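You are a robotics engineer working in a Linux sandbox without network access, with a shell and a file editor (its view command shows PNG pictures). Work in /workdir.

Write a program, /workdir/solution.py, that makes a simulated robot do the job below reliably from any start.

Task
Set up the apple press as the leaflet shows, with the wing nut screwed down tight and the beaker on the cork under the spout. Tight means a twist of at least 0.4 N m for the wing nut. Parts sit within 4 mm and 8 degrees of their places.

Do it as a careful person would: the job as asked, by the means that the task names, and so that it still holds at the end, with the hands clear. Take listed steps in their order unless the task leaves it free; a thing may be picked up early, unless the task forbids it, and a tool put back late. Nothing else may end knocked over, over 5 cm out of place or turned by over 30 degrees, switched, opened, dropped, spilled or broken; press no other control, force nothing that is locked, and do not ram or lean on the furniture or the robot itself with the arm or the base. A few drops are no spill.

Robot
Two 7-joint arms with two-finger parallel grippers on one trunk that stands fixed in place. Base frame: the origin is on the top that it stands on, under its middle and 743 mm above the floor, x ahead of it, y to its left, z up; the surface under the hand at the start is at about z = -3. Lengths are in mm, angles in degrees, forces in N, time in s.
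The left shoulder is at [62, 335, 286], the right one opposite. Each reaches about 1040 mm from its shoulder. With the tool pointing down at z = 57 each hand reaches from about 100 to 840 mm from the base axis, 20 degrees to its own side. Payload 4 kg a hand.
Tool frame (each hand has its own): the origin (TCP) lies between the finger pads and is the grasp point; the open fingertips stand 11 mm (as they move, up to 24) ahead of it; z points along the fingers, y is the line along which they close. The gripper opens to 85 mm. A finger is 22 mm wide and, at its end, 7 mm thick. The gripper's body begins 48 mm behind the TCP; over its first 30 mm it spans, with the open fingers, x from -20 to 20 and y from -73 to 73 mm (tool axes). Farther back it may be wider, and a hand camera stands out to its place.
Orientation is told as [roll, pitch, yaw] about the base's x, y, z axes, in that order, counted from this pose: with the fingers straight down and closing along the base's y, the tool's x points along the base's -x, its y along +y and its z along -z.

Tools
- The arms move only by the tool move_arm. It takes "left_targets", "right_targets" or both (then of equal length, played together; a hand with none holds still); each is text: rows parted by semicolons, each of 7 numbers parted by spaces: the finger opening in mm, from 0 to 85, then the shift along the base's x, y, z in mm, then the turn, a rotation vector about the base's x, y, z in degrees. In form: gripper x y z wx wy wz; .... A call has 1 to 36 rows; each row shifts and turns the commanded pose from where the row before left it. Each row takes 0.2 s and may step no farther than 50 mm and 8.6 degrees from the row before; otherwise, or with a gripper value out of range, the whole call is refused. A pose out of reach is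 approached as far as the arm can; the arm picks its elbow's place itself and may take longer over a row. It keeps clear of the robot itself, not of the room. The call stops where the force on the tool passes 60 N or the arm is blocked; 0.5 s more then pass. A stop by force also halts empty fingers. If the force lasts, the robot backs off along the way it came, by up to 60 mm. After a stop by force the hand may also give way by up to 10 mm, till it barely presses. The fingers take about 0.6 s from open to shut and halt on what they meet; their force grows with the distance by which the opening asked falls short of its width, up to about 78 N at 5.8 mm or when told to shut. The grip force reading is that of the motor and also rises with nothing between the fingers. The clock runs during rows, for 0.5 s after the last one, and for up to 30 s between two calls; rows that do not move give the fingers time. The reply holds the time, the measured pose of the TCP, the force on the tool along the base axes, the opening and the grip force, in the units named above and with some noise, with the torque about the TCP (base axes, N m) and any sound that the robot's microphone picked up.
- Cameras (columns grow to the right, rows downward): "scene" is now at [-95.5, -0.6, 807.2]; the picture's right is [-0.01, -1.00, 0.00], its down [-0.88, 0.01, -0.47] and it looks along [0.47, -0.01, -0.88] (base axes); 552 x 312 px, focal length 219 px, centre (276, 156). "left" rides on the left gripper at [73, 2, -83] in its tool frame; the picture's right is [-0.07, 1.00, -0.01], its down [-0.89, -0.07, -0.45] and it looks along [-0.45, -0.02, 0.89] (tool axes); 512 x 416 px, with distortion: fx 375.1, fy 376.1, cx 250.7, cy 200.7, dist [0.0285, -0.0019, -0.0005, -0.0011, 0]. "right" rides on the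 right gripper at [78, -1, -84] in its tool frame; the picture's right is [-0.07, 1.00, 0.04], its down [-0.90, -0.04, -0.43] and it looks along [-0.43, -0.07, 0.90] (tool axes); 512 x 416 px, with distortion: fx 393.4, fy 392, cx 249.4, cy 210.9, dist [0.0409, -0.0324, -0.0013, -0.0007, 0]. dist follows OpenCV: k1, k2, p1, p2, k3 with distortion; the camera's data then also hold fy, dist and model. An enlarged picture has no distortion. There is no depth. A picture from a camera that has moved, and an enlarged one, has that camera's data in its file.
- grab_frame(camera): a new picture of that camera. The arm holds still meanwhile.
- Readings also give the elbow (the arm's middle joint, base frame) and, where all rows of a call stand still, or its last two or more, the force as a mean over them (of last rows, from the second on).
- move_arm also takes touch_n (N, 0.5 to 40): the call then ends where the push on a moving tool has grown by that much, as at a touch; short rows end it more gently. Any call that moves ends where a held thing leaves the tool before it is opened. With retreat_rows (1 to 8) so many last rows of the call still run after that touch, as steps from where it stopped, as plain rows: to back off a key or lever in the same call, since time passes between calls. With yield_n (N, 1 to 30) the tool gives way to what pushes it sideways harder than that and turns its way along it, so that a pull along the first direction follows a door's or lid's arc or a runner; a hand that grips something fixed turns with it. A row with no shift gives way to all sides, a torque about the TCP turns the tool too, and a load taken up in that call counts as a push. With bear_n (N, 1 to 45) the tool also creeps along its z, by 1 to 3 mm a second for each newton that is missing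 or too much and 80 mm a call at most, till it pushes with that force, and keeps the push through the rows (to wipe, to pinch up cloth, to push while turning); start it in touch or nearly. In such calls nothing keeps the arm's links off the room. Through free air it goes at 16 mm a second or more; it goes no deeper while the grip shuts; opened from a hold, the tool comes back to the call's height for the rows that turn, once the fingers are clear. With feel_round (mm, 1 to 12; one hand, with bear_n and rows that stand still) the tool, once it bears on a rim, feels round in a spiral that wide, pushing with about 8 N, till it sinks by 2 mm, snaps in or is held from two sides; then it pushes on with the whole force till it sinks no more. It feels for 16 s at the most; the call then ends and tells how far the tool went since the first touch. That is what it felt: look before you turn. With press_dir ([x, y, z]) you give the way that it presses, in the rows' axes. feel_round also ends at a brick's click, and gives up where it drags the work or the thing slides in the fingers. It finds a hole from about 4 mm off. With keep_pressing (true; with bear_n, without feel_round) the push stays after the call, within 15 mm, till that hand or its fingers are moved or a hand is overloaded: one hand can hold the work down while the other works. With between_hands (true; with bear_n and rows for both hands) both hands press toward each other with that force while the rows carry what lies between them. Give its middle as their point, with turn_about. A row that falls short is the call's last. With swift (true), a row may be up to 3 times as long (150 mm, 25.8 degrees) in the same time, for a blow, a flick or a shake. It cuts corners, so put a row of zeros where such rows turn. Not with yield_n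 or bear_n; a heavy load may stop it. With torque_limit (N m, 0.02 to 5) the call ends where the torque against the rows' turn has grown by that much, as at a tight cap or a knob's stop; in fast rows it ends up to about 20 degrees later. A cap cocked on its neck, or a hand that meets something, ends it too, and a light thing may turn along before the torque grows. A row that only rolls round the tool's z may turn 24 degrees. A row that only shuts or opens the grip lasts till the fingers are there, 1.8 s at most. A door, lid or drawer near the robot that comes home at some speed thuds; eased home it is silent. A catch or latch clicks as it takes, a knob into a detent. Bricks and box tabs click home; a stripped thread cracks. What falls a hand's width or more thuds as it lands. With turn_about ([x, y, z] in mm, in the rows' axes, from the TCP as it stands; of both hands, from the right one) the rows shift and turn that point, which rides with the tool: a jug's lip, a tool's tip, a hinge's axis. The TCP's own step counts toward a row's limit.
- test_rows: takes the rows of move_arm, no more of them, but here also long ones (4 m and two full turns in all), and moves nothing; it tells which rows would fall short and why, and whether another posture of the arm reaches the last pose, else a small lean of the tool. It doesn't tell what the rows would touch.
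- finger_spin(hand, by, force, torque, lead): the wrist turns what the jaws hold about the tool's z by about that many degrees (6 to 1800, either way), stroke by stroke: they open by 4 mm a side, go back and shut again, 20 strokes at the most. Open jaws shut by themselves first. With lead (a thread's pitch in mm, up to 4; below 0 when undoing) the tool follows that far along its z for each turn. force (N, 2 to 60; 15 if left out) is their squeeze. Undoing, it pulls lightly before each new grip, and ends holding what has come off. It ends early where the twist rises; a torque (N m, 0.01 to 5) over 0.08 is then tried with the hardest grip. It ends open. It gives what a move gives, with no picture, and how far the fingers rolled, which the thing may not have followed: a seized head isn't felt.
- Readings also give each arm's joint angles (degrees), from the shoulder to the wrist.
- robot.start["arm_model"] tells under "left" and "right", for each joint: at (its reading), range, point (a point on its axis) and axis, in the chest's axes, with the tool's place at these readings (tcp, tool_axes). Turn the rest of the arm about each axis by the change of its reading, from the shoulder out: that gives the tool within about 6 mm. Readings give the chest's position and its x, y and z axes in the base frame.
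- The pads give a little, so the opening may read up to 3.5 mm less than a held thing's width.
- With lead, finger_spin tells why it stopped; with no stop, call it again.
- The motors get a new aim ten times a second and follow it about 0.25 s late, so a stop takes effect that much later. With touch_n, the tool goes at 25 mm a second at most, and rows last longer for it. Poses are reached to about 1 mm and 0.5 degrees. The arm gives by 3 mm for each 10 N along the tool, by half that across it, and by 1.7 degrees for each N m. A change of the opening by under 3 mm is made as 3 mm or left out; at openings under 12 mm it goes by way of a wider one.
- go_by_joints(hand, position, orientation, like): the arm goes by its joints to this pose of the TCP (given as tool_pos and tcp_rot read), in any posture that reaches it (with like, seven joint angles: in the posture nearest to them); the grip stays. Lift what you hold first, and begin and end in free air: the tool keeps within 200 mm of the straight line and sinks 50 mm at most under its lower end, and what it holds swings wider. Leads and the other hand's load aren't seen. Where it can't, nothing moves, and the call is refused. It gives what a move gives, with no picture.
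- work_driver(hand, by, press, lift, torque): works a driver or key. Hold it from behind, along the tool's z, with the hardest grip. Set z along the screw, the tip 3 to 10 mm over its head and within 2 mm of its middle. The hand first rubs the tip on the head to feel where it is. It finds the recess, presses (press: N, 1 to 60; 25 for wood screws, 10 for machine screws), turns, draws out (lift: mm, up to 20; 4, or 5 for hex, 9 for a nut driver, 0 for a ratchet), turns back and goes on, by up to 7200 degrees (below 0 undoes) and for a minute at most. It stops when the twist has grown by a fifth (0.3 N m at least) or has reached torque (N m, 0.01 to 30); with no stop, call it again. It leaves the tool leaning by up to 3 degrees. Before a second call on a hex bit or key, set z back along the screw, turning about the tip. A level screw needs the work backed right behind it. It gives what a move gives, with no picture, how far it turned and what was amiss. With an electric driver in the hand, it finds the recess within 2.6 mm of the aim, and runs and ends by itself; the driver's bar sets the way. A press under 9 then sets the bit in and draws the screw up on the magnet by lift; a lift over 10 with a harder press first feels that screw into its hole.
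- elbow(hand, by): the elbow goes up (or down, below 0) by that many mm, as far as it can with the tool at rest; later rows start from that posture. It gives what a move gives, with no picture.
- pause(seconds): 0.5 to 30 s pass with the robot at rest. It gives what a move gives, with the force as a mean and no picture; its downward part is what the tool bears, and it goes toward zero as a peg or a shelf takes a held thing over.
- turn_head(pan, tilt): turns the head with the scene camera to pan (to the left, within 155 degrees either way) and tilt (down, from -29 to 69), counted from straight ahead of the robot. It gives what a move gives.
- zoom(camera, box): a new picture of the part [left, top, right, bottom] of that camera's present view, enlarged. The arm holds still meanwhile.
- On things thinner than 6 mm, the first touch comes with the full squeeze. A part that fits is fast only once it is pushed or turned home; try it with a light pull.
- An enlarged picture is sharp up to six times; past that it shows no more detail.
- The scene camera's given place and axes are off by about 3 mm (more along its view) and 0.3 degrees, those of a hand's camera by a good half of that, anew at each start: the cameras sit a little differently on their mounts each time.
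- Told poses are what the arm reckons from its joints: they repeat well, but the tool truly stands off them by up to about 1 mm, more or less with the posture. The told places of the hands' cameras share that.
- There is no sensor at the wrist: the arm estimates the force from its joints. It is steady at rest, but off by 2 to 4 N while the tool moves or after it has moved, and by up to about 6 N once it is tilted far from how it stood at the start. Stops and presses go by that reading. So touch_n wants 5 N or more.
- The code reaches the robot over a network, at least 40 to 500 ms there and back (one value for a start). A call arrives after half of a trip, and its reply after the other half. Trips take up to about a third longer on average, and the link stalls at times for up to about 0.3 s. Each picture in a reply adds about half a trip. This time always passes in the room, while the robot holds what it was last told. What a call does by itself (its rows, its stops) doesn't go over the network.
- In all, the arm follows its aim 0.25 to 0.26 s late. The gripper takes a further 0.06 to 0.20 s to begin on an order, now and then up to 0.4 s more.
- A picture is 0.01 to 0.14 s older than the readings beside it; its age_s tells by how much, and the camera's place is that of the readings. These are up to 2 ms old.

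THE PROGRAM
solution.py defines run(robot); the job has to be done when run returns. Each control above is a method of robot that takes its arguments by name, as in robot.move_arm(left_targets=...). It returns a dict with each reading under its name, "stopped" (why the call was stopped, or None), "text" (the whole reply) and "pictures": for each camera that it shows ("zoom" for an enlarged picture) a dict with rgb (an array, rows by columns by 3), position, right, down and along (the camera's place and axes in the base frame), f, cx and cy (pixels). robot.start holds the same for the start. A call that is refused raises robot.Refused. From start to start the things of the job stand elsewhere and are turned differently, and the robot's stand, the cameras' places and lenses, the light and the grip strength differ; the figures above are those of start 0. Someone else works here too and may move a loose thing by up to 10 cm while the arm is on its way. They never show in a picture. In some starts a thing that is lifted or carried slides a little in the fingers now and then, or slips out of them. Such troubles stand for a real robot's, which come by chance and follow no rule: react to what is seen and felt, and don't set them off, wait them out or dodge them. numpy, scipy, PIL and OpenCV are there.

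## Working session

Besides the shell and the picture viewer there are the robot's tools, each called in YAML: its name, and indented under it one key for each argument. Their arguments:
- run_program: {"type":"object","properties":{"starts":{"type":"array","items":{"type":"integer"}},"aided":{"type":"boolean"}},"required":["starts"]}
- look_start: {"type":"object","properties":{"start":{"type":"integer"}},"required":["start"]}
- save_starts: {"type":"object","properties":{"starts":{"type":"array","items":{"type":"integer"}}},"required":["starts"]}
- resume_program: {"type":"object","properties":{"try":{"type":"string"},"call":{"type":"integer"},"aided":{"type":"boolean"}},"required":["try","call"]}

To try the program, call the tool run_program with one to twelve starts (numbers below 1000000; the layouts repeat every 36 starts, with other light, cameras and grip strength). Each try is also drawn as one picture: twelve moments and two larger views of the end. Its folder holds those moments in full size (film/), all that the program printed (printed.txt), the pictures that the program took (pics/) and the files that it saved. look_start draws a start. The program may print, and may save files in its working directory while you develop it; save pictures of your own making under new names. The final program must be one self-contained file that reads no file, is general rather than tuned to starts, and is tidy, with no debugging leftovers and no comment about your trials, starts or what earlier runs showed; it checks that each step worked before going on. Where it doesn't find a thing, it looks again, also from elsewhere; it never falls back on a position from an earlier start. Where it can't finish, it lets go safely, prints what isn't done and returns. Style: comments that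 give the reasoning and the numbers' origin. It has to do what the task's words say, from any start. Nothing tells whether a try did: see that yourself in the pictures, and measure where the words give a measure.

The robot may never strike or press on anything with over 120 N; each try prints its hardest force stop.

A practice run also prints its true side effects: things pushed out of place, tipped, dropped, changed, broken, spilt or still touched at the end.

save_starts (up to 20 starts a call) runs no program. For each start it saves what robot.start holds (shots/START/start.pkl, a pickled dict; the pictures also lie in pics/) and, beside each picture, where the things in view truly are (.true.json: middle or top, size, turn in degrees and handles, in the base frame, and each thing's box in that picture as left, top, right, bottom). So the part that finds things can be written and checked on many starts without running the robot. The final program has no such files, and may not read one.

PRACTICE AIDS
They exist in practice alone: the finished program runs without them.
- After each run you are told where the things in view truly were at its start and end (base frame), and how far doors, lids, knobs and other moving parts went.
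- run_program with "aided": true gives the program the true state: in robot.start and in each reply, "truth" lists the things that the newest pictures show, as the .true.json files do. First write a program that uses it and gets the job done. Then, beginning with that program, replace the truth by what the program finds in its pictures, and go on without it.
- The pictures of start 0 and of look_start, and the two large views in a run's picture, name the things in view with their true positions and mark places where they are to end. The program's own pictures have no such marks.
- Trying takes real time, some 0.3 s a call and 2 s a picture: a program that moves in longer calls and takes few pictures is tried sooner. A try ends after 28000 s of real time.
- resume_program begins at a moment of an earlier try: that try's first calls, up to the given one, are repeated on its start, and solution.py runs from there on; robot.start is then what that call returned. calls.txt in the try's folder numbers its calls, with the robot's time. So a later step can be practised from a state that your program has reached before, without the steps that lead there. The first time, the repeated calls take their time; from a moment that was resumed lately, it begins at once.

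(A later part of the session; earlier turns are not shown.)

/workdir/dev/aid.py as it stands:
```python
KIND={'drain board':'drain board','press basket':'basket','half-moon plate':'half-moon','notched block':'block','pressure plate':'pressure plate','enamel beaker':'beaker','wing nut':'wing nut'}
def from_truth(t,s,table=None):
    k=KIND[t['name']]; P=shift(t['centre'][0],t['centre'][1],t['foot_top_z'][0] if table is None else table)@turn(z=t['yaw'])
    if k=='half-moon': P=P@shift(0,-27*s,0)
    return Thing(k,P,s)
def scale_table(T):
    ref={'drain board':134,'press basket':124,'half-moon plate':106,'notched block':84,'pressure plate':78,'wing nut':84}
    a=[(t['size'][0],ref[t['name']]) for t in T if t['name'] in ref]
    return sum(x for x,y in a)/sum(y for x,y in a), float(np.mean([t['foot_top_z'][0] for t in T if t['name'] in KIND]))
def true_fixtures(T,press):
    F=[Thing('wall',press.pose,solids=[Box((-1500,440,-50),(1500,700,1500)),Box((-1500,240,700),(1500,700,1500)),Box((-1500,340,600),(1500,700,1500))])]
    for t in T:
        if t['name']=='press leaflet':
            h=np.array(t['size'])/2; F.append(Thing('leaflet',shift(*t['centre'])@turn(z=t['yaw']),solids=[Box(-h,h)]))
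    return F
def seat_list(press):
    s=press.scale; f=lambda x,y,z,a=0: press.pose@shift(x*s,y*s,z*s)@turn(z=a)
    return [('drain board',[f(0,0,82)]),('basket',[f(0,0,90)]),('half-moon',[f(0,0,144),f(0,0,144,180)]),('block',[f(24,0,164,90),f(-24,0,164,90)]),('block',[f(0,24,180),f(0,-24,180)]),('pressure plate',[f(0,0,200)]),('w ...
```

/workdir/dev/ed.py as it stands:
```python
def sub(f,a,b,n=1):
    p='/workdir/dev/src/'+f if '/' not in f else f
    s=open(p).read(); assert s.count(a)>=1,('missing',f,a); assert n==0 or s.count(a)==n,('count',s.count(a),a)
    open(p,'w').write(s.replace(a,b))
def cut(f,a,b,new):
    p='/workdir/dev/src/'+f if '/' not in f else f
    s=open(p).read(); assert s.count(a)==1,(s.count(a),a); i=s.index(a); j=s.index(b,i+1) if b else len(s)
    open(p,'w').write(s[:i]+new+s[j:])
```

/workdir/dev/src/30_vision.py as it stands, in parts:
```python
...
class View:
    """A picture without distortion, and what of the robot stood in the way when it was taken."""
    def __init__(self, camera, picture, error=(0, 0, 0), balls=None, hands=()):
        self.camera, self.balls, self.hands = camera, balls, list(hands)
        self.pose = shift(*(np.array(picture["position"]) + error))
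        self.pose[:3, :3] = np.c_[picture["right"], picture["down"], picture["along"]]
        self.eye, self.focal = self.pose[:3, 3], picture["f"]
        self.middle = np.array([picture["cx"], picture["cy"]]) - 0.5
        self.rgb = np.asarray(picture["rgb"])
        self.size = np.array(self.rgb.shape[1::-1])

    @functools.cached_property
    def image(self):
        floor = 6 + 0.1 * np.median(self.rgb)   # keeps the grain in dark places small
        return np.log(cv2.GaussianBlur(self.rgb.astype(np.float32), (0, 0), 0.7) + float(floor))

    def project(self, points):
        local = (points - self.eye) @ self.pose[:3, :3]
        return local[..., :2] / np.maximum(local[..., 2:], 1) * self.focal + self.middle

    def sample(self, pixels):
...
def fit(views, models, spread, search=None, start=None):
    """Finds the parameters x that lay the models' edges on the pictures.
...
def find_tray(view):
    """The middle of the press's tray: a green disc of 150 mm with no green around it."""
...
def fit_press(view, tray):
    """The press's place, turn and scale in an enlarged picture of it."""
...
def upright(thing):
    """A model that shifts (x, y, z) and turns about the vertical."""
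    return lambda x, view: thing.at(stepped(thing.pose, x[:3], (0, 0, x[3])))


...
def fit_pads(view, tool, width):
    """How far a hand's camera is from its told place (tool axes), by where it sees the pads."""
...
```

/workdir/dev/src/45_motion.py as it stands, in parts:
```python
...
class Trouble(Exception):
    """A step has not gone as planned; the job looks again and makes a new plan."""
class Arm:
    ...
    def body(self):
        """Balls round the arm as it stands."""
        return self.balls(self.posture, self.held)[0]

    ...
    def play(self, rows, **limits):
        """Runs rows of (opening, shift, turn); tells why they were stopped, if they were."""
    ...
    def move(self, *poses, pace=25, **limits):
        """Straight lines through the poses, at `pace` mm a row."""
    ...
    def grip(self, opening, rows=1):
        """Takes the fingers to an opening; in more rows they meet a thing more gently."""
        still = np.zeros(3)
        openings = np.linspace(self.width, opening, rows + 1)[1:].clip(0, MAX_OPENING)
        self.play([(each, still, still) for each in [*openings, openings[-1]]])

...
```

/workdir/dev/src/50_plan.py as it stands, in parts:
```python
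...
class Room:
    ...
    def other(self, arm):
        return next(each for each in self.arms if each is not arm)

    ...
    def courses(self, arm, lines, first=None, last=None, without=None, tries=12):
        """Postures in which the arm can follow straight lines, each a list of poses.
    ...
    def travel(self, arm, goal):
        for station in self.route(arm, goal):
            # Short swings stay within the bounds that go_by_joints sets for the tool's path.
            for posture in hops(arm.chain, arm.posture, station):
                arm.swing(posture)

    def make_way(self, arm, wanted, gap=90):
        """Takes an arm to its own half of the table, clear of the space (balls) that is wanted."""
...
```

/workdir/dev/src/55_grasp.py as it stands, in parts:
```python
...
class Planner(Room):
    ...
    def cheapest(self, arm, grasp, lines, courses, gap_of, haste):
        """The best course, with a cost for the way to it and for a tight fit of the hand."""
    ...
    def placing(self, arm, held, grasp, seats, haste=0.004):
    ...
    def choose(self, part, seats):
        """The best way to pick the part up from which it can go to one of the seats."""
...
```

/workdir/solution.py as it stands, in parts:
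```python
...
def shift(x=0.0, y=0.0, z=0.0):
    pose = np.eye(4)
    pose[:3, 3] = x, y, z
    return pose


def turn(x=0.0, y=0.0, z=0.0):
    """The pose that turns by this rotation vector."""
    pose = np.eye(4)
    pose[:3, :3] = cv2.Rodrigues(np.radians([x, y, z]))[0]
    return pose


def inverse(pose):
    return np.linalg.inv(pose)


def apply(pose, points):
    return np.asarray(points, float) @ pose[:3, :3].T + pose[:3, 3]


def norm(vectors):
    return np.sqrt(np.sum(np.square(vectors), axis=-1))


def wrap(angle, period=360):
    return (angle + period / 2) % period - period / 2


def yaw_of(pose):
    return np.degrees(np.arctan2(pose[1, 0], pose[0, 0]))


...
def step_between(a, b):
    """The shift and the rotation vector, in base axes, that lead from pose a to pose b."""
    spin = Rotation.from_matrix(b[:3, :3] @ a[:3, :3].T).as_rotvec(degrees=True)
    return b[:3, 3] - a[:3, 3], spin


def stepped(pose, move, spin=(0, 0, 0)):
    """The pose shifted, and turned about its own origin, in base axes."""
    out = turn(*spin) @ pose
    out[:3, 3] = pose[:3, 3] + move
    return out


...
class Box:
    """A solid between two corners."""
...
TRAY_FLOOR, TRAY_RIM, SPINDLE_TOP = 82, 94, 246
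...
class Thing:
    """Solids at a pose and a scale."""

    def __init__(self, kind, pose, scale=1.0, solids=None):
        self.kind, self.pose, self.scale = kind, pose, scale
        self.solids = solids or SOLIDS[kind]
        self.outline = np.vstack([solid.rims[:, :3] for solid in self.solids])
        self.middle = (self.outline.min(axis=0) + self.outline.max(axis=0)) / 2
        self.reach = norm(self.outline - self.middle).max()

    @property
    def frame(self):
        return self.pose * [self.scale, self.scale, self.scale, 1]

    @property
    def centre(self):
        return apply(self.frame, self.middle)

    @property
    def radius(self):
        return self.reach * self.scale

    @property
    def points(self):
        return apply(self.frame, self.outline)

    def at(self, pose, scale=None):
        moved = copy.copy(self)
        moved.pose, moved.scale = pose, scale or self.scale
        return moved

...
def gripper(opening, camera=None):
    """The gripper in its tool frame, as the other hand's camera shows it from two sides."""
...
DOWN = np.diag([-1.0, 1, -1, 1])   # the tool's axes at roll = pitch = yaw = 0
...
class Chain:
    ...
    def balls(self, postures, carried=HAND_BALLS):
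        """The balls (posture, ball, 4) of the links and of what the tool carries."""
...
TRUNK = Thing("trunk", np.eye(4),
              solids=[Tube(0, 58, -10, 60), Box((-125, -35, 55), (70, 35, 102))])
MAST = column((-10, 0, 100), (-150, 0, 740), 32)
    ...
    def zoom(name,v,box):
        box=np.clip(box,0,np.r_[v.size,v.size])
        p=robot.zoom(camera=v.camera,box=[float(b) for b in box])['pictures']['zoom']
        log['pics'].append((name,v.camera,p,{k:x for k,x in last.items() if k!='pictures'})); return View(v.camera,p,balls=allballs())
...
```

View /workdir/dev/v.png

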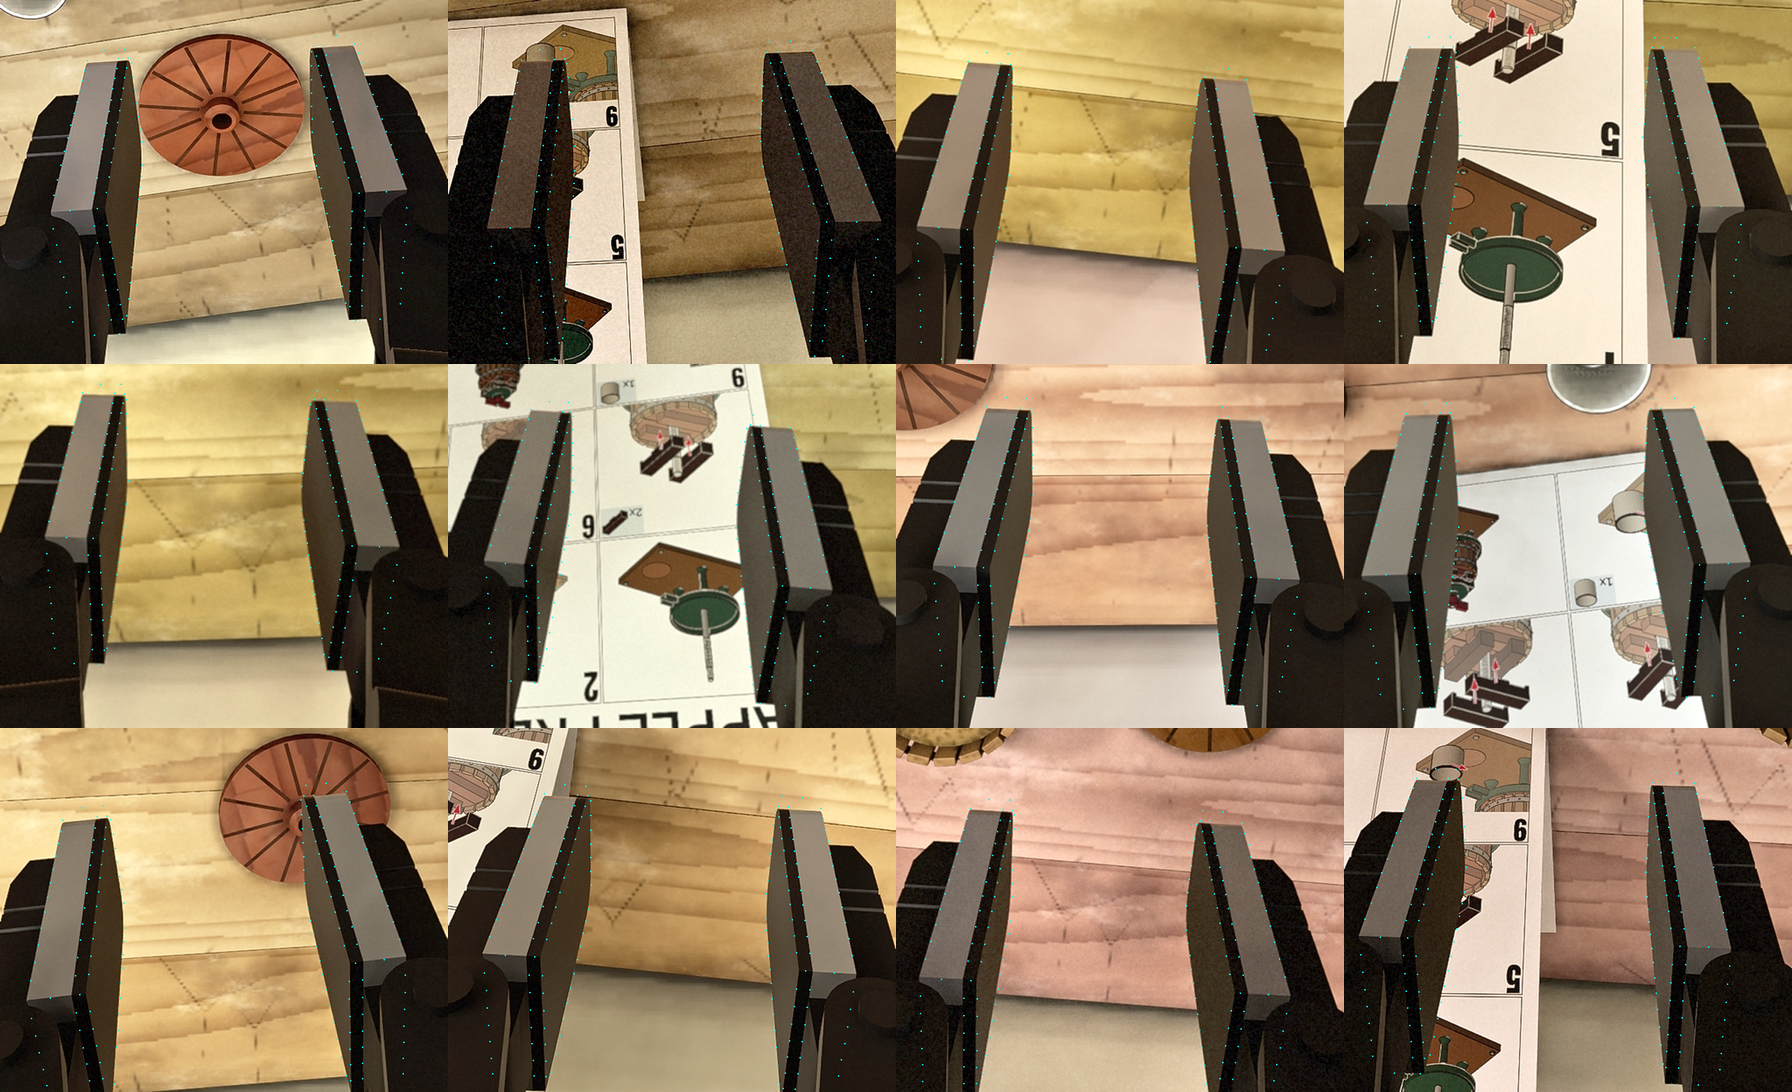

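```bash
cd /workdir/dev && cat > src/60_eyes.py <<'E'


# --------------------------------------------------------------------------------------
# Looking: where the press, the parts and the room's fixtures are.
# --------------------------------------------------------------------------------------


def floating(thing):
    """A model that shifts (x, y, z) and turns about all three axes, round its middle."""
    pivot = shift(*thing.centre)
    return lambda x, view: thing.at(shift(*x[:3]) @ pivot @ turn(*x[3:]) @ inverse(pivot)
                                    @ thing.pose)


class Eyes(Planner):
    def __init__(self, robot):
        readings = dict(robot.start)
        super().__init__([Arm(robot, readings, side) for side in ("left", "right")])
        self.robot = robot
        self.head = View("scene", readings["pictures"]["scene"], balls=self.robot_balls())

    def robot_balls(self, looking=None):
        return np.vstack([MAST, *(arm.post for arm in self.arms),
                          *(arm.body[:LINKS if arm is looking else None] for arm in self.arms)])

    def look(self, arm=None, points=None):
        """A picture round the points, by that arm's camera or else by the head's."""
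        lens = copy.copy(arm.lens if arm else self.head)
        if arm:
            lens.pose = arm.pose @ arm.mount
        box = np.r_[0, 0, lens.size]
        if points is not None:
            pixels = lens.project(points)
            low = np.clip(pixels.min(axis=0), 0, lens.size - 40)
            box = np.r_[low, np.clip(pixels.max(axis=0), low + 40, lens.size)]
        picture = self.robot.zoom(camera=lens.camera, box=box.tolist())["pictures"]["zoom"]
        if not arm:
            return View("scene", picture, balls=self.robot_balls(), hands=[TRUNK])
        return View(arm.side, picture, arm.pose[:3, :3] @ arm.camera_error,
                    self.robot_balls(arm), [gripper(round(arm.width)).at(arm.pose)])

    def calibrate(self, arm):
        arm.grip(30)
        view = self.look(arm, apply(arm.pose, Box((-15, -27, -18), (15, 27, 29)).corners))
        error, result = fit_pads(view, arm.pose, arm.width)
        if result.support > 0.6:
            arm.camera_error += error

    def go_and_face(self, arm, target, distance, slants, bearings):
        """Brings a hand's camera to look at the target, from one of these directions."""
        lines = []
        for slant, bearing in itertools.product(slants, bearings):
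            # The target comes 6 degrees above the picture's middle, clear of the fingers.
            eye = (shift(*target) @ turn(z=bearing) @ turn(y=slant) @ shift(z=distance)
                   @ DOWN @ turn(z=-90) @ turn(x=-6))
            lines.append([eye @ inverse(arm.mount)] * 2)
        line = self.cheapest(arm, None, lines, self.courses(arm, lines), lambda index: 1, 0.01)
        if line:
            self.approach(line)
        return bool(line)

    def approach(self, line):
        self.make_way(self.other(line.arm), line.arm.balls(line.postures).reshape(-1, 4))
        self.travel(line.arm, line.postures[0])

    def measure_press(self):
        """Views from three sides give the press's size and height, which one view confounds."""
        arm = min(self.arms, key=lambda each: abs(norm(self.press.centre - each.chain.foot) - 480))
        arm.grip(MAX_OPENING)
        views, target = [], apply(self.press.frame, (15, 0, 110))
        bearings = np.arange(0, 360, 15)
        while len(views) < 3 and self.go_and_face(arm, target, 340, [28], bearings):
            views.append(self.look(arm, around(self.press, 12)))
            x, y, _ = views[-1].eye - target
            bearings = bearings[np.abs(wrap(bearings - np.degrees(np.arctan2(y, x)))) > 100]
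        press = self.press

        def place(x, view):
            # It grows about the tray, whose place is the best known.
            pose = stepped(press.pose, x[:3] - UP * TRAY_RIM * x[4] / 100, (0, 0, x[3]))
            return press.at(pose, press.scale * (1 + x[4] / 100))

        result = fit(views, [(place, ())], (8, 8, 8, 2, 3), (5, 5, 6, 1, 1.5))
        result = fit(views, [(place, ())], (8, 8, 8, 2, 3), (1.5, 1.5, 2, 0.5, 0.7), result.x)
        if len(views) < 2 or result.support < 0.5:
            raise Trouble("the press could not be measured")
        self.press = place(result.x, None)


def around(thing, margin):
    """Points that enclose a thing with a margin."""
    return (thing.points[::5, None] + margin * np.vstack([np.eye(3), -np.eye(3)])).reshape(-1, 3)
E
python3 - <<'E'
from ed import *
sub('30_vision.py','''        self.eye, self.focal = self.pose[:3, 3], picture["f"]
''','''        self.focal = picture["f"]
''')
sub('30_vision.py','''    @functools.cached_property
    def image''','''    @property
    def eye(self):
        return self.pose[:3, 3]

    @functools.cached_property
    def image''')
E
cat > spy.py <<'E'

import pickle,time,traceback
np.set_printoptions(suppress=True,precision=1,linewidth=170)
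LOG={'pics':[],'calls':[]}; OUT=[]
def say(*a): OUT.append(' '.join(str(x) for x in a))
def dump():
    pickle.dump(LOG,open('log.pkl','wb')); open('say.txt','w').write('\n'.join(OUT)+'\n')
def tk(t): return t and (t.kind,t.pose.copy(),t.scale)
class Spy:
    def __init__(s,r): s.r=r; s.start=r.start; s.Refused=r.Refused; s.truth=r.start.get('truth'); LOG['start']=r.start
    def __getattr__(s,n):
        def f(**k):
            try: o=getattr(s.r,n)(**k)
            except s.r.Refused as e: say('  REFUSED',n,e); raise
            if o.get('pictures'): s.truth=o.get('truth'); s.pic=o['pictures']
            LOG['calls'].append((n,k,{a:b for a,b in o.items() if a!='pictures'}))
            if n in('move_arm','go_by_joints','finger_spin'):
                h=k.get('hand') or ('left' if 'left_targets' in k else 'right'); g=lambda x:np.array(o[h+'_'+x])
                st=(o['stopped'] or '').replace("; the commanded pose now lies on the row's line, as far along as the tool got",'').replace('the force on the tool changed by as much as was asked','touch')
                say('  #%d t%.0f'%(len(LOG['calls']),o['time']),n[:2],h[0],g('tool_pos'),'F',g('ft_force'),'T',list(map(float,g('wrist_torque'))),'w',g('gripper_width'),g('grip_force'),st)
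            return o
        return f
_look=Eyes.look
def look(self,arm=None,points=None):
    v=_look(self,arm,points)
    LOG['pics'].append(dict(tag=traceback.extract_stack()[-2].name,call=len(LOG['calls']),camera=v.camera,pic=self.robot.pic['zoom'],error=v.eye-self.robot.pic['zoom']['position'],balls=v.balls,tool=arm and arm.pose,width=arm and arm.width,held=arm and tk(arm.held),truth=self.robot.truth,press=tk(self.press),loose=[tk(t) for t in self.loose],fitted=[tk(t) for t in self.fitted]))
    say('  pic',len(LOG['pics'])-1,v.camera,LOG['pics'][-1]['tag']); return v
Eyes.look=look
E
cat > build.sh <<'E'
#!/bin/bash
cd /workdir/dev; cat src/[0-9]*.py "$@" > ../solution.py; python3 -m py_compile ../solution.py; rm -rf ../__pycache__
E
chmod +x build.sh
cat > x1.py <<'E'

def rel(a,b): m,w=step_between(a,b); return np.r_[m,w]
def work(robot):
    J=Eyes(robot); T=robot.truth; s,table=scale_table(T)
    tray=find_tray(J.head)
    J.press,r=fit_press(J.look(None,tray+np.array([[-190,0,-80],[190,0,-80],[0,190,-80],[0,-190,-80],[0,0,190]])),tray)
    J.fixtures=true_fixtures(T,J.press); J.loose=[from_truth(t,s,table) for t in T if t['name'] in KIND]
    for a in J.arms: J.calibrate(a)
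    say('press0',J.press.pose[:3,3],yaw_of(J.press.pose),J.press.scale)
    J.measure_press(); say('press',J.press.pose[:3,3],yaw_of(J.press.pose),J.press.scale,'true',table,s)
    s=J.press.scale
    for kind,seats in seat_list(J.press):
        while seats:
            p=[p for p in J.loose if p.kind==kind][0]; L=J.choose(p,seats); a=L.arm; g=L.grasp
            say('==',kind,a.side,g.cost,round(L.cost,1)); J.approach(L); a.grip(g.wide)
            others=[t for t in J.things if t is not p]
            v=J.look(a,around(p,20)); r=fit([v],[(upright(p),others)],(5,5,.3,5 if kind not in ROUND else 1e-3)); say('fit',r.x,round(r.support,2),round(r.share,2))
            q=upright(p)(r.x,v); D=q.pose@inverse(p.pose); pose=D@L.poses[2]
            a.move(pose@shift(z=-30)); 
            if a.move(pose,pace=5,touch_n=8): a.move(stepped(a.aim,UP))
            v=J.look(a,around(q,10)); r=fit([v],[(upright(q),others)],(2,2,.3,2 if kind not in ROUND else 1e-3)); say('fit2',r.x,round(r.support,2),round(r.share,2))
            a.grip(max(0,g.width-8),4); a.held=p.at(inverse(g.pose)); J.loose.remove(p); say('width',round(g.width,1))
            a.move(D@L.poses[4])
            def inhand():
                h=a.held.at(a.pose@inverse(g.pose)); v=J.look(a,around(h,10)); r=fit([v],[(floating(h),())],(1.5,1.5,1.5,2,2,2 if kind not in ROUND else 1e-3)); say('inhand',r.x,round(r.support,2),round(r.share,2)); return inverse(a.pose)@floating(h)(r.x,v).pose
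            inhand()
            M=J.placing(a,a.held,g,seats); J.approach(M); H=inhand()
            seat=M.poses[2]@a.held.pose; pose=M.poses[2]
            say('target',pose[:3,3])
            if kind=='beaker': a.move(M.poses[1]); a.move(stepped(pose,3*UP),pace=5,touch_n=8)
            for k in range(3):
                a.move(stepped(pose,-4*UP),pace=5,touch_n=8)
                d=a.pose[2,3]-pose[2,3]; say('short',round(d,1))
                if d<3 or kind=='wing nut': break
                inhand(); a.play([(a.opening,np.zeros(3),np.zeros(3))]*3,bear_n=8,feel_round=4,press_dir=[0,0,-1]); say(a.readings['text'][:500]); a.aim=a.pose; pose=pose.copy(); pose[:2,3]=a.aim[:2,3]
            else: return
            inhand()
            if kind=='wing nut': say('NUT',len(LOG['calls']),a.side); J.look(None,around(Thing(kind,seat,s),40)); return
            a.grip(g.width+RELEASE,2); a.held=None; q=p.at(seat)
            a.move(M.poses[4]); v=J.look(a,around(q,15)); r=fit([v],[(floating(q),J.things)],(2,2,2,2,2,2 if kind not in ROUND else 1e-3)); say('placed',r.x,round(r.support,2),round(r.share,2),q.centre,round(yaw_of(q.pose)),[(t['centre'],t['yaw'],t['tilt']) for t in robot.truth if KIND.get(t['name'])==kind and norm(t['centre']-q.centre)<20])
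            J.fitted.append(q); seats.pop(int(np.argmin([norm(p.at(x).centre-q.centre) for x in seats])))
def run(robot):
    try: work(Spy(robot))
    except Exception: say(traceback.format_exc())
    dump()
E
./build.sh aid.py spy.py x1.py
```

```text
(no output)
```

run_program:
  starts: [6,13,22]
  aided: true

```text
start 6: the program ran to its end; ended at 112 s after 63 calls; force stops 0; side effects: sr half1 is still touched; picture: runs/012_start6/film.png
truly, at the start (base frame, mm): drain board middle [494.0, -6.0, 1.0], turned 87.0 degrees; press basket middle [162.0, 134.0, 25.0], turned 49.0 degrees; half-moon plate middle [473.0, 365.0, 2.0], turned 127.0 degrees; half-moon plate middle [218.0, 274.0, 2.0], turned 147.0 degrees; notched block middle [480.0, 227.0, 0.0], turned 26.0 degrees; notched block middle [296.0, -402.0, 0.0], turned 111.0 degrees; notched block middle [490.0, -205.0, 0.0], turned -68.0 degrees; notched block middle [290.0, -299.0, 0.0], turned 103.0 degrees; pressure plate middle [391.0, -284.0, 0.0], turned 44.0 degrees; enamel beaker middle [179.0, -175.0, 16.0], turned -101.0 degrees; wing nut middle [476.0, -399.0, 2.0], turned 114.0 degrees
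truly, at the end (base frame, mm): drain board middle [494.0, -6.0, 1.0], turned 85.0 degrees; press basket middle [163.0, 132.0, 25.0], turned 50.0 degrees; half-moon plate middle [473.0, 364.0, 72.0], turned 128.0 degrees; half-moon plate middle [218.0, 274.0, 2.0], turned 147.0 degrees; notched block middle [480.0, 227.0, 0.0], turned 26.0 degrees; notched block middle [296.0, -402.0, 0.0], turned 111.0 degrees; notched block middle [490.0, -205.0, 0.0], turned -68.0 degrees; notched block middle [290.0, -299.0, 0.0], turned 103.0 degrees; pressure plate middle [391.0, -284.0, 0.0], turned 44.0 degrees; enamel beaker middle [179.0, -175.0, 16.0], turned -101.0 degrees; wing nut middle [476.0, -399.0, 2.0], turned 114.0 degrees

start 13: the program ran to its end; ended at 298 s after 137 calls; force stops 0; side effects: sr crib3 is still touched; picture: runs/012_start13/film.png
truly, at the start (base frame, mm): drain board middle [467.0, 129.0, 9.0], turned 105.0 degrees; press basket middle [198.0, 173.0, 32.0], turned 42.0 degrees; half-moon plate middle [645.0, 301.0, 10.0], turned -99.0 degrees; half-moon plate middle [444.0, -177.0, 10.0], turned 74.0 degrees; notched block middle [368.0, -330.0, 8.0], turned 89.0 degrees; notched block middle [142.0, 13.0, 8.0], turned -72.0 degrees; notched block middle [239.0, -474.0, 8.0], turned -152.0 degrees; notched block middle [445.0, -14.0, 8.0], turned -108.0 degrees; pressure plate middle [345.0, 347.0, 8.0], turned -103.0 degrees; enamel beaker middle [280.0, -245.0, 23.0], turned 70.0 degrees; wing nut middle [200.0, -164.0, 10.0], turned -108.0 degrees
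truly, at the end (base frame, mm): drain board middle [330.0, -11.0, 88.0], turned 89.0 degrees; press basket middle [330.0, -11.0, 118.0], turned -7.0 degrees; half-moon plate middle [356.0, -13.0, 148.0], turned -93.0 degrees; half-moon plate middle [305.0, -11.0, 148.0], turned 89.0 degrees; notched block middle [329.0, -33.0, 165.0], turned 0.0 degrees; notched block middle [332.0, 13.0, 165.0], turned 180.0 degrees; notched block middle [238.0, -475.0, 78.0], turned -152.0 degrees; notched block middle [445.0, -14.0, 8.0], turned -108.0 degrees; pressure plate middle [345.0, 347.0, 8.0], turned -103.0 degrees; enamel beaker middle [280.0, -245.0, 23.0], turned 70.0 degrees; wing nut middle [200.0, -164.0, 10.0], turned -108.0 degrees; press leaflet middle [658.0, -331.0, 142.0], turned -88.0 degrees

start 22: the program ran to its end; ended at 137 s after 66 calls; force stops 0; side effects: sr half1 is still touched; picture: runs/012_start22/film.png
truly, at the start (base frame, mm): drain board middle [582.0, 205.0, 2.0], turned 163.0 degrees; press basket middle [349.0, 219.0, 27.0], turned -1.0 degrees; half-moon plate middle [475.0, 372.0, 3.0], turned 155.0 degrees; half-moon plate middle [475.0, 545.0, 3.0], turned -11.0 degrees; notched block middle [499.0, -26.0, 1.0], turned 92.0 degrees; notched block middle [301.0, -435.0, 1.0], turned 155.0 degrees; notched block middle [409.0, -134.0, 1.0], turned -111.0 degrees; notched block middle [228.0, -191.0, 1.0], turned -10.0 degrees; pressure plate middle [274.0, 366.0, 1.0], turned 134.0 degrees; enamel beaker middle [80.0, -187.0, 18.0], turned 48.0 degrees; wing nut middle [417.0, -257.0, 3.0], turned -84.0 degrees
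truly, at the end (base frame, mm): drain board middle [301.0, 53.0, 88.0], turned 157.0 degrees; press basket middle [302.0, 52.0, 122.0], turned -66.0 degrees; half-moon plate middle [475.0, 372.0, 98.0], turned 155.0 degrees; half-moon plate middle [475.0, 545.0, 3.0], turned -11.0 degrees; notched block middle [499.0, -26.0, 1.0], turned 92.0 degrees; notched block middle [301.0, -435.0, 1.0], turned 155.0 degrees; notched block middle [409.0, -134.0, 1.0], turned -111.0 degrees; notched block middle [228.0, -191.0, 1.0], turned -10.0 degrees; pressure plate middle [274.0, 366.0, 1.0], turned 134.0 degrees; enamel beaker middle [80.0, -187.0, 18.0], turned 48.0 degrees; wing nut middle [417.0, -257.0, 3.0], turned -84.0 degrees
```

```bash
cd /workdir/runs; grep -v "^  pic\| go [lr] " 012_start13/say.txt | cut -c1-170 | head -75; for s in 6 22; do echo; grep -v "^  pic\|^  #" 012_start$s/say.txt | cut -c1-170; done
```

```text
  #2 t3 mo l [355.  122.6 379.3] F [ 0.1  0.1 -0.1] T [0.01, 0.01, -0.01] w 30.5 0.1 
  #4 t5 mo r [ 345.4 -150.4  453.7] F [ 0.1  0.1 -0.1] T [-0.01, 0.02, 0.04] w 30.0 0.1 
press0 [328.4 -12.1  -3. ] -90.18008666396209 0.9555575444652507
  #6 t8 mo l [355.  122.6 379.2] F [ 0.1  0.1 -0.1] T [0.02, 0.0, 0.0] w 85.3 0.1 
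press [329.4 -10.2  -1.9] -90.3731485012503 0.9500495178922341 true -2.0 0.9607438016528925
== drain board left 0.0 0.2
  #15 t32 mo l [512.  173.8 103.7] F [-2.   0.9  3.1] T [0.21, -0.54, -0.05] w 51.3 0.0 
fit [ 0.5  0.5 -0.2  0. ] 0.68 1.0
  #17 t34 mo l [486.7 148.1  56.2] F [-0.5  2.9  1.6] T [-0.06, -0.29, 0.02] w 51.3 0.0 
  #18 t36 mo l [473.1 135.2  33.1] F [0.9 0.6 2.5] T [0.25, -0.21, -0.26] w 51.3 0.1 
fit2 [ 1.1  1.7 -0.1 -0. ] 0.66 0.9
  #20 t39 mo l [473.1 135.2  33.2] F [0.5 1.4 2.6] T [0.16, -0.28, -0.18] w 26.7 40.7 
width 26.9
  #21 t40 mo l [472.7 135.  103.4] F [1.8 0.5 1. ] T [0.2, -0.01, -0.37] w 26.7 40.8 
inhand [-2.  -1.8 -2.7 -0.   0.3  0. ] 0.88 0.94
inhand [-2.1 -0.9 -2.5  0.2  0.4  0. ] 0.88 0.93
target [336.5  -6.2 111. ]
  #26 t54 mo l [336.   -5.8 136.6] F [0.3 0.  0.3] T [0.14, -0.13, -0.24] w 26.7 40.5 
  #27 t56 mo l [336.1  -6.5 111.6] F [ 0.8  1.1 -0.1] T [0.04, -0.01, -0.29] w 26.7 40.6 stopped in row 6 (left hand): touch
short 0.6
inhand [-2.2 -1.3 -2.2  0.   0.2 -0. ] 0.81 0.94
  #29 t59 mo l [336.1  -6.6 111.6] F [ 0.7  0.7 -0.4] T [0.08, -0.03, -0.28] w 34.0 0.1 
  #30 t60 mo l [384.6  21.3 182.1] F [ 0.4 -0.1  2.1] T [0.21, -0.25, -0.31] w 34.0 0.1 
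placed [-2.9 -1.8 -1.4 -0.1  0.2  0. ] 0.91 0.63 [329.4 -10.2  86.6] 30 [([329.0, -11.0, 88.0], 90.0, 0)]
== basket right 0.5 1.3
  #36 t81 mo r [281.4 204.6 146.6] F [ 0.1 -2.4  1.5] T [0.39, -0.2, -0.38] w 30.0 0.1 
fit [ 0.9 -0.3 -0.6  0. ] 0.69 1.0
  #38 t83 mo r [245.4 216.5 100.1] F [ 1.  -2.8  1.2] T [0.36, -0.01, -0.31] w 30.0 0.1 
  #39 t85 mo r [226.6 222.1  77.2] F [ 0.9 -3.1  0.2] T [0.4, -0.03, -0.4] w 30.0 0.1 
fit2 [-0.9  0.2 -0.3 -0. ] 0.79 0.59
  #41 t88 mo r [226.5 221.9  78. ] F [-0.6 -3.3  1.2] T [0.46, 0.0, -0.44] w 7.3 41.8 
width 5.8
  #42 t90 mo r [226.5 222.1 222.3] F [ 0.3 -1.  -2.5] T [0.32, -0.39, -0.33] w 7.3 42.0 
inhand [ 0.8  1.2  0.8  0.3 -3.7 -0. ] 0.69 0.55
inhand [-0.7  0.8 -0.7 -1.7 -1.7 -0. ] 0.72 0.54
target [385.7  -2.3 163.5]
  #47 t103 mo r [385.9  -2.3 210.3] F [-0.3 -1.5 -1.7] T [0.04, -0.49, -0.11] w 7.6 42.1 
  #48 t107 mo r [385.5  -2.6 164.6] F [-0.9 -1.1 -0.6] T [-0.11, -0.46, -0.3] w 7.3 41.9 stopped in row 10 (right hand): touch
short 1.1
inhand [ 1.7 -1.  -1.3  0.4 -0.3  0. ] 0.77 0.57
  #50 t109 mo r [385.6  -2.4 164.6] F [-0.4 -1.4  1.7] T [0.14, -0.15, -0.2] w 12.7 0.1 
  #51 t110 mo r [405.5 -57.3 232.7] F [-0.5 -1.1 -0.6] T [0.25, -0.3, -0.17] w 12.7 0.1 
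placed [ 1.8 -2.6  0.2  0.3 -0.1 -0. ] 0.71 0.9 [329.4 -10.2 117.2] -70 [([330.0, -13.0, 118.0], -7.0, 0)]
== half-moon right 0.5 2.0
  #54 t117 mo r [628.6 215.5 106.3] F [ 0.4 -1.3  0.6] T [0.16, -0.3, 0.17] w 41.6 0.2 
fit [ 1.8  0.9 -0.3  0.4] 0.91 1.0
  #56 t119 mo r [636.6 253.8  59.1] F [ 0.3 -2.4  1.6] T [0.19, 0.01, 0.04] w 41.6 0.0 
  #57 t121 mo r [639.5 271.4  34.9] F [-0.2 -1.5  2.1] T [-0.07, -0.21, -0.05] w 41.6 0.0 
fit2 [-0.3  1.1 -0.1  0.1] 0.92 0.95
  #59 t124 mo r [639.7 271.4  35.3] F [-0.2 -1.4  2.1] T [-0.1, -0.22, -0.05] w 19.2 34.7 
width 19.2
  #60 t126 mo r [639.  271.4 105. ] F [-0.6 -2.   1.9] T [0.08, -0.26, 0.02] w 19.2 34.0 
inhand [ 0.4  0.7  0.2  0.1 -0.3  0.6] 0.93 0.72
inhand [-0.3  1.1 -0.2  0.3 -0.4  0.3] 0.91 0.72
target [352.2 -41.8 172.7]
  #64 t138 mo r [353.  -43.1 177. ] F [-0.3 -2.6  3.6] T [-0.28, -0.05, 0.08] w 19.2 34.2 stopped in row 31 (right hand): touch
short 4.3
inhand [-0.3  0.7  0.3  2.8 -0.3  0.2] 0.71 0.72
  #66 t156 mo r [354.6 -42.3 172.1] F [-2.5 -2.6  9.5] T [0.05, -0.28, -0.02] w 19.2 34.4 
time: 156.0
left_tool_pos: [356.2, 721.9, 263.5]
left_tcp_rot: [0.0, -0.2, -108.3]
left_ft_force: [0.1, 0.5, 1.3]
left_mean force: [0.12, 0.58, 1.16]
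left_wrist_torque: [-0.07, -0.01, -0.05]
left_gripper_width: 34.0
left_grip_force: 0.0
left_joint angles: [-45.3, 27.0, 12.5, 79.7, -5.9, 74.2, -13.7]
left_elbow: [191.0, 470.0, 660.1]
right_tool_pos: [354.6, -42.3, 172.1]
right_tcp_rot: [-0.3, -37.8, 87.1]
right_ft_force: [-2.5, -2.6, 9.5]
right_mean force: [0.39, -0.37, 9.69]
right_wrist_torque: 
  #67 t157 mo r [354.  -41.7 172.5] F [-1.2 -0.4  1.4] T [0.24, -0.24, -0.05] w 19.2 34.5 stopped in row 1 (right hand): touch

press0 [326.2 -58.1  -3. ] -82.79871364785545 0.9699030366441019
press [327.3 -63.8 -11.5] -83.3836581550031 0.9746483736876693 true -10.0 0.9752066115702479
== drain board right 0.0 0.6
fit [-0.1  1.   1.1 -0. ] 0.82 1.0
fit2 [-0.  -0.   0.4 -0. ] 0.85 0.96
width 27.3
inhand [-1.2  0.1 -1.6  1.1 -0.7 -0. ] 0.32 0.87
inhand [-1.7  2.4 -1.1 -0.9  0.8 -0. ] 0.53 0.87
target [323.6 -56.5 103.5]
short -5.6
inhand [ 0.6  2.3  1.7 -0.3  0.4 -0. ] 0.53 0.82
placed [ 0.2  2.4 -2.3  0.3  1.1  0. ] 0.44 0.6 [327.3 -63.8  79.2] 117 []
== basket right 0.5 0.9
fit [ 0.5 -0.3  0.5 -0. ] 0.75 1.0
fit2 [-0.5  0.5  0.6 -0. ] 0.83 0.53
width 5.9
inhand [ 2.1 -0.9 -0.7 -0.6  0.4 -0. ] 0.5 0.46
inhand [0.1 1.5 1.3 0.6 3.6 0. ] 0.48 0.43
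target [383.  -48.7 156.9]
short -3.0
inhand [1.6 1.1 1.9 2.2 0.7 0. ] 0.48 0.38
placed [-1.7  1.4  1.2 -1.8 -1.1  0. ] 0.41 0.95 [327.3 -63.8 110.4] -63 []
== half-moon left 0.5 2.2
fit [-0.2 -0.2 -0.6  0.5] 0.89 1.0
fit2 [-0.6  1.2  0.   0.2] 0.93 0.96
width 19.5
inhand [-0.5  0.6  0.5 -0.7  0.5 -0.3] 0.91 0.77
  REFUSED go_by_joints it found no way there; nothing moved
Traceback (most recent call last):
  File "solution.py", line 1249, in run
    try: work(Spy(robot))
         ~~~~^^^^^^^^^^^^
  File "solution.py", line 1233, in work
    M=J.placing(a,a.held,g,seats); J.approach(M); H=inhand()
                                   ~~~~~~~~~~^^^
  File "solution.py", line 1132, in approach
    self.travel(line.arm, line.postures[0])
    ~~~~~~~~~~~^^^^^^^^^^^^^^^^^^^^^^^^^^^^
  File "solution.py", line 906, in travel
    arm.swing(posture)
    ~~~~~~~~~^^^^^^^^^
  File "solution.py", line 728, in swing
    stopped = self.call("go_by_joints", hand=self.side, position=pose[:3, 3].tolist(),
  File "solution.py", line 685, in call
    reply = getattr(self.robot, tool)(**arguments)
  File "solution.py", line 1191, in f
    try: o=getattr(s.r,n)(**k)
           ~~~~~~~~~~~~~~^^^^^
Refused: it found no way there; nothing moved


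press0 [295.5  52.9  -3. ] -86.2201046082183 1.0324160952263866
press [301.6  53.   -7.3] -86.71637073391837 1.0408433680817442 true -9.0 1.0454545454545454
== drain board left 0.0 0.6
fit [ 0.3  1.4 -0.8  0. ] 0.83 1.0
fit2 [-0.1  0.2 -0.4  0. ] 0.88 0.93
width 29.3
inhand [ 0.6  0.8 -1.1 -0.1 -0.4  0. ] 0.85 0.9
inhand [ 0.9  0.7 -0.7 -0.4 -0.3 -0. ] 0.86 0.9
target [296.8  46.6 113.5]
short -1.4
inhand [ 0.5  0.9 -0.5 -0.1 -0.1 -0. ] 0.68 0.89
placed [ 0.6  0.8 -1.8  0.1 -0.2  0. ] 0.85 0.65 [301.6  53.   89.5] -127 [([302.0, 53.0, 88.0], 157.0, 0)]
== basket left 0.0 0.5
fit [ 0.2  0.7 -0.8  0. ] 0.73 0.99
fit2 [-0.4 -0.  -0.3 -0. ] 0.75 0.55
width 6.3
inhand [ 1.5  0.4 -1.8  2.  -0.7  0. ] 0.52 0.56
inhand [ 1.   0.  -0.8  0.6 -3.1  0. ] 0.46 0.54
target [330.   -0.9 171.8]
short 2.5
inhand [ 2.  -0.8 -0.9 -2.  -2.7 -0. ] 0.68 0.55
placed [ 0.7 -1.2 -2.6  0.  -0.  -0. ] 0.71 0.83 [301.6  53.  123. ] -147 [([302.0, 52.0, 122.0], -66.0, 0)]
== half-moon left 0.0 2.5
fit [ 0.8 -0.4 -0.6 -0. ] 0.92 1.0
fit2 [ 0.1  0.2 -0.5  0.1] 0.93 0.92
width 20.9
inhand [ 1.1 -0.9 -0.4 -0.6  0.5  0.2] 0.93 0.72
  REFUSED go_by_joints it found no way there; nothing moved
Traceback (most recent call last):
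  File "solution.py", line 1249, in run
    try: work(Spy(robot))
         ~~~~^^^^^^^^^^^^
  File "solution.py", line 1233, in work
    M=J.placing(a,a.held,g,seats); J.approach(M); H=inhand()
                                   ~~~~~~~~~~^^^
  File "solution.py", line 1132, in approach
    self.travel(line.arm, line.postures[0])
    ~~~~~~~~~~~^^^^^^^^^^^^^^^^^^^^^^^^^^^^
  File "solution.py", line 906, in travel
    arm.swing(posture)
    ~~~~~~~~~^^^^^^^^^
  File "solution.py", line 728, in swing
    stopped = self.call("go_by_joints", hand=self.side, position=pose[:3, 3].tolist(),
  File "solution.py", line 685, in call
    reply = getattr(self.robot, tool)(**arguments)
  File "solution.py", line 1191, in f
    try: o=getattr(s.r,n)(**k)
           ~~~~~~~~~~~~~~^^^^^
Refused: it found no way there; nothing moved
```

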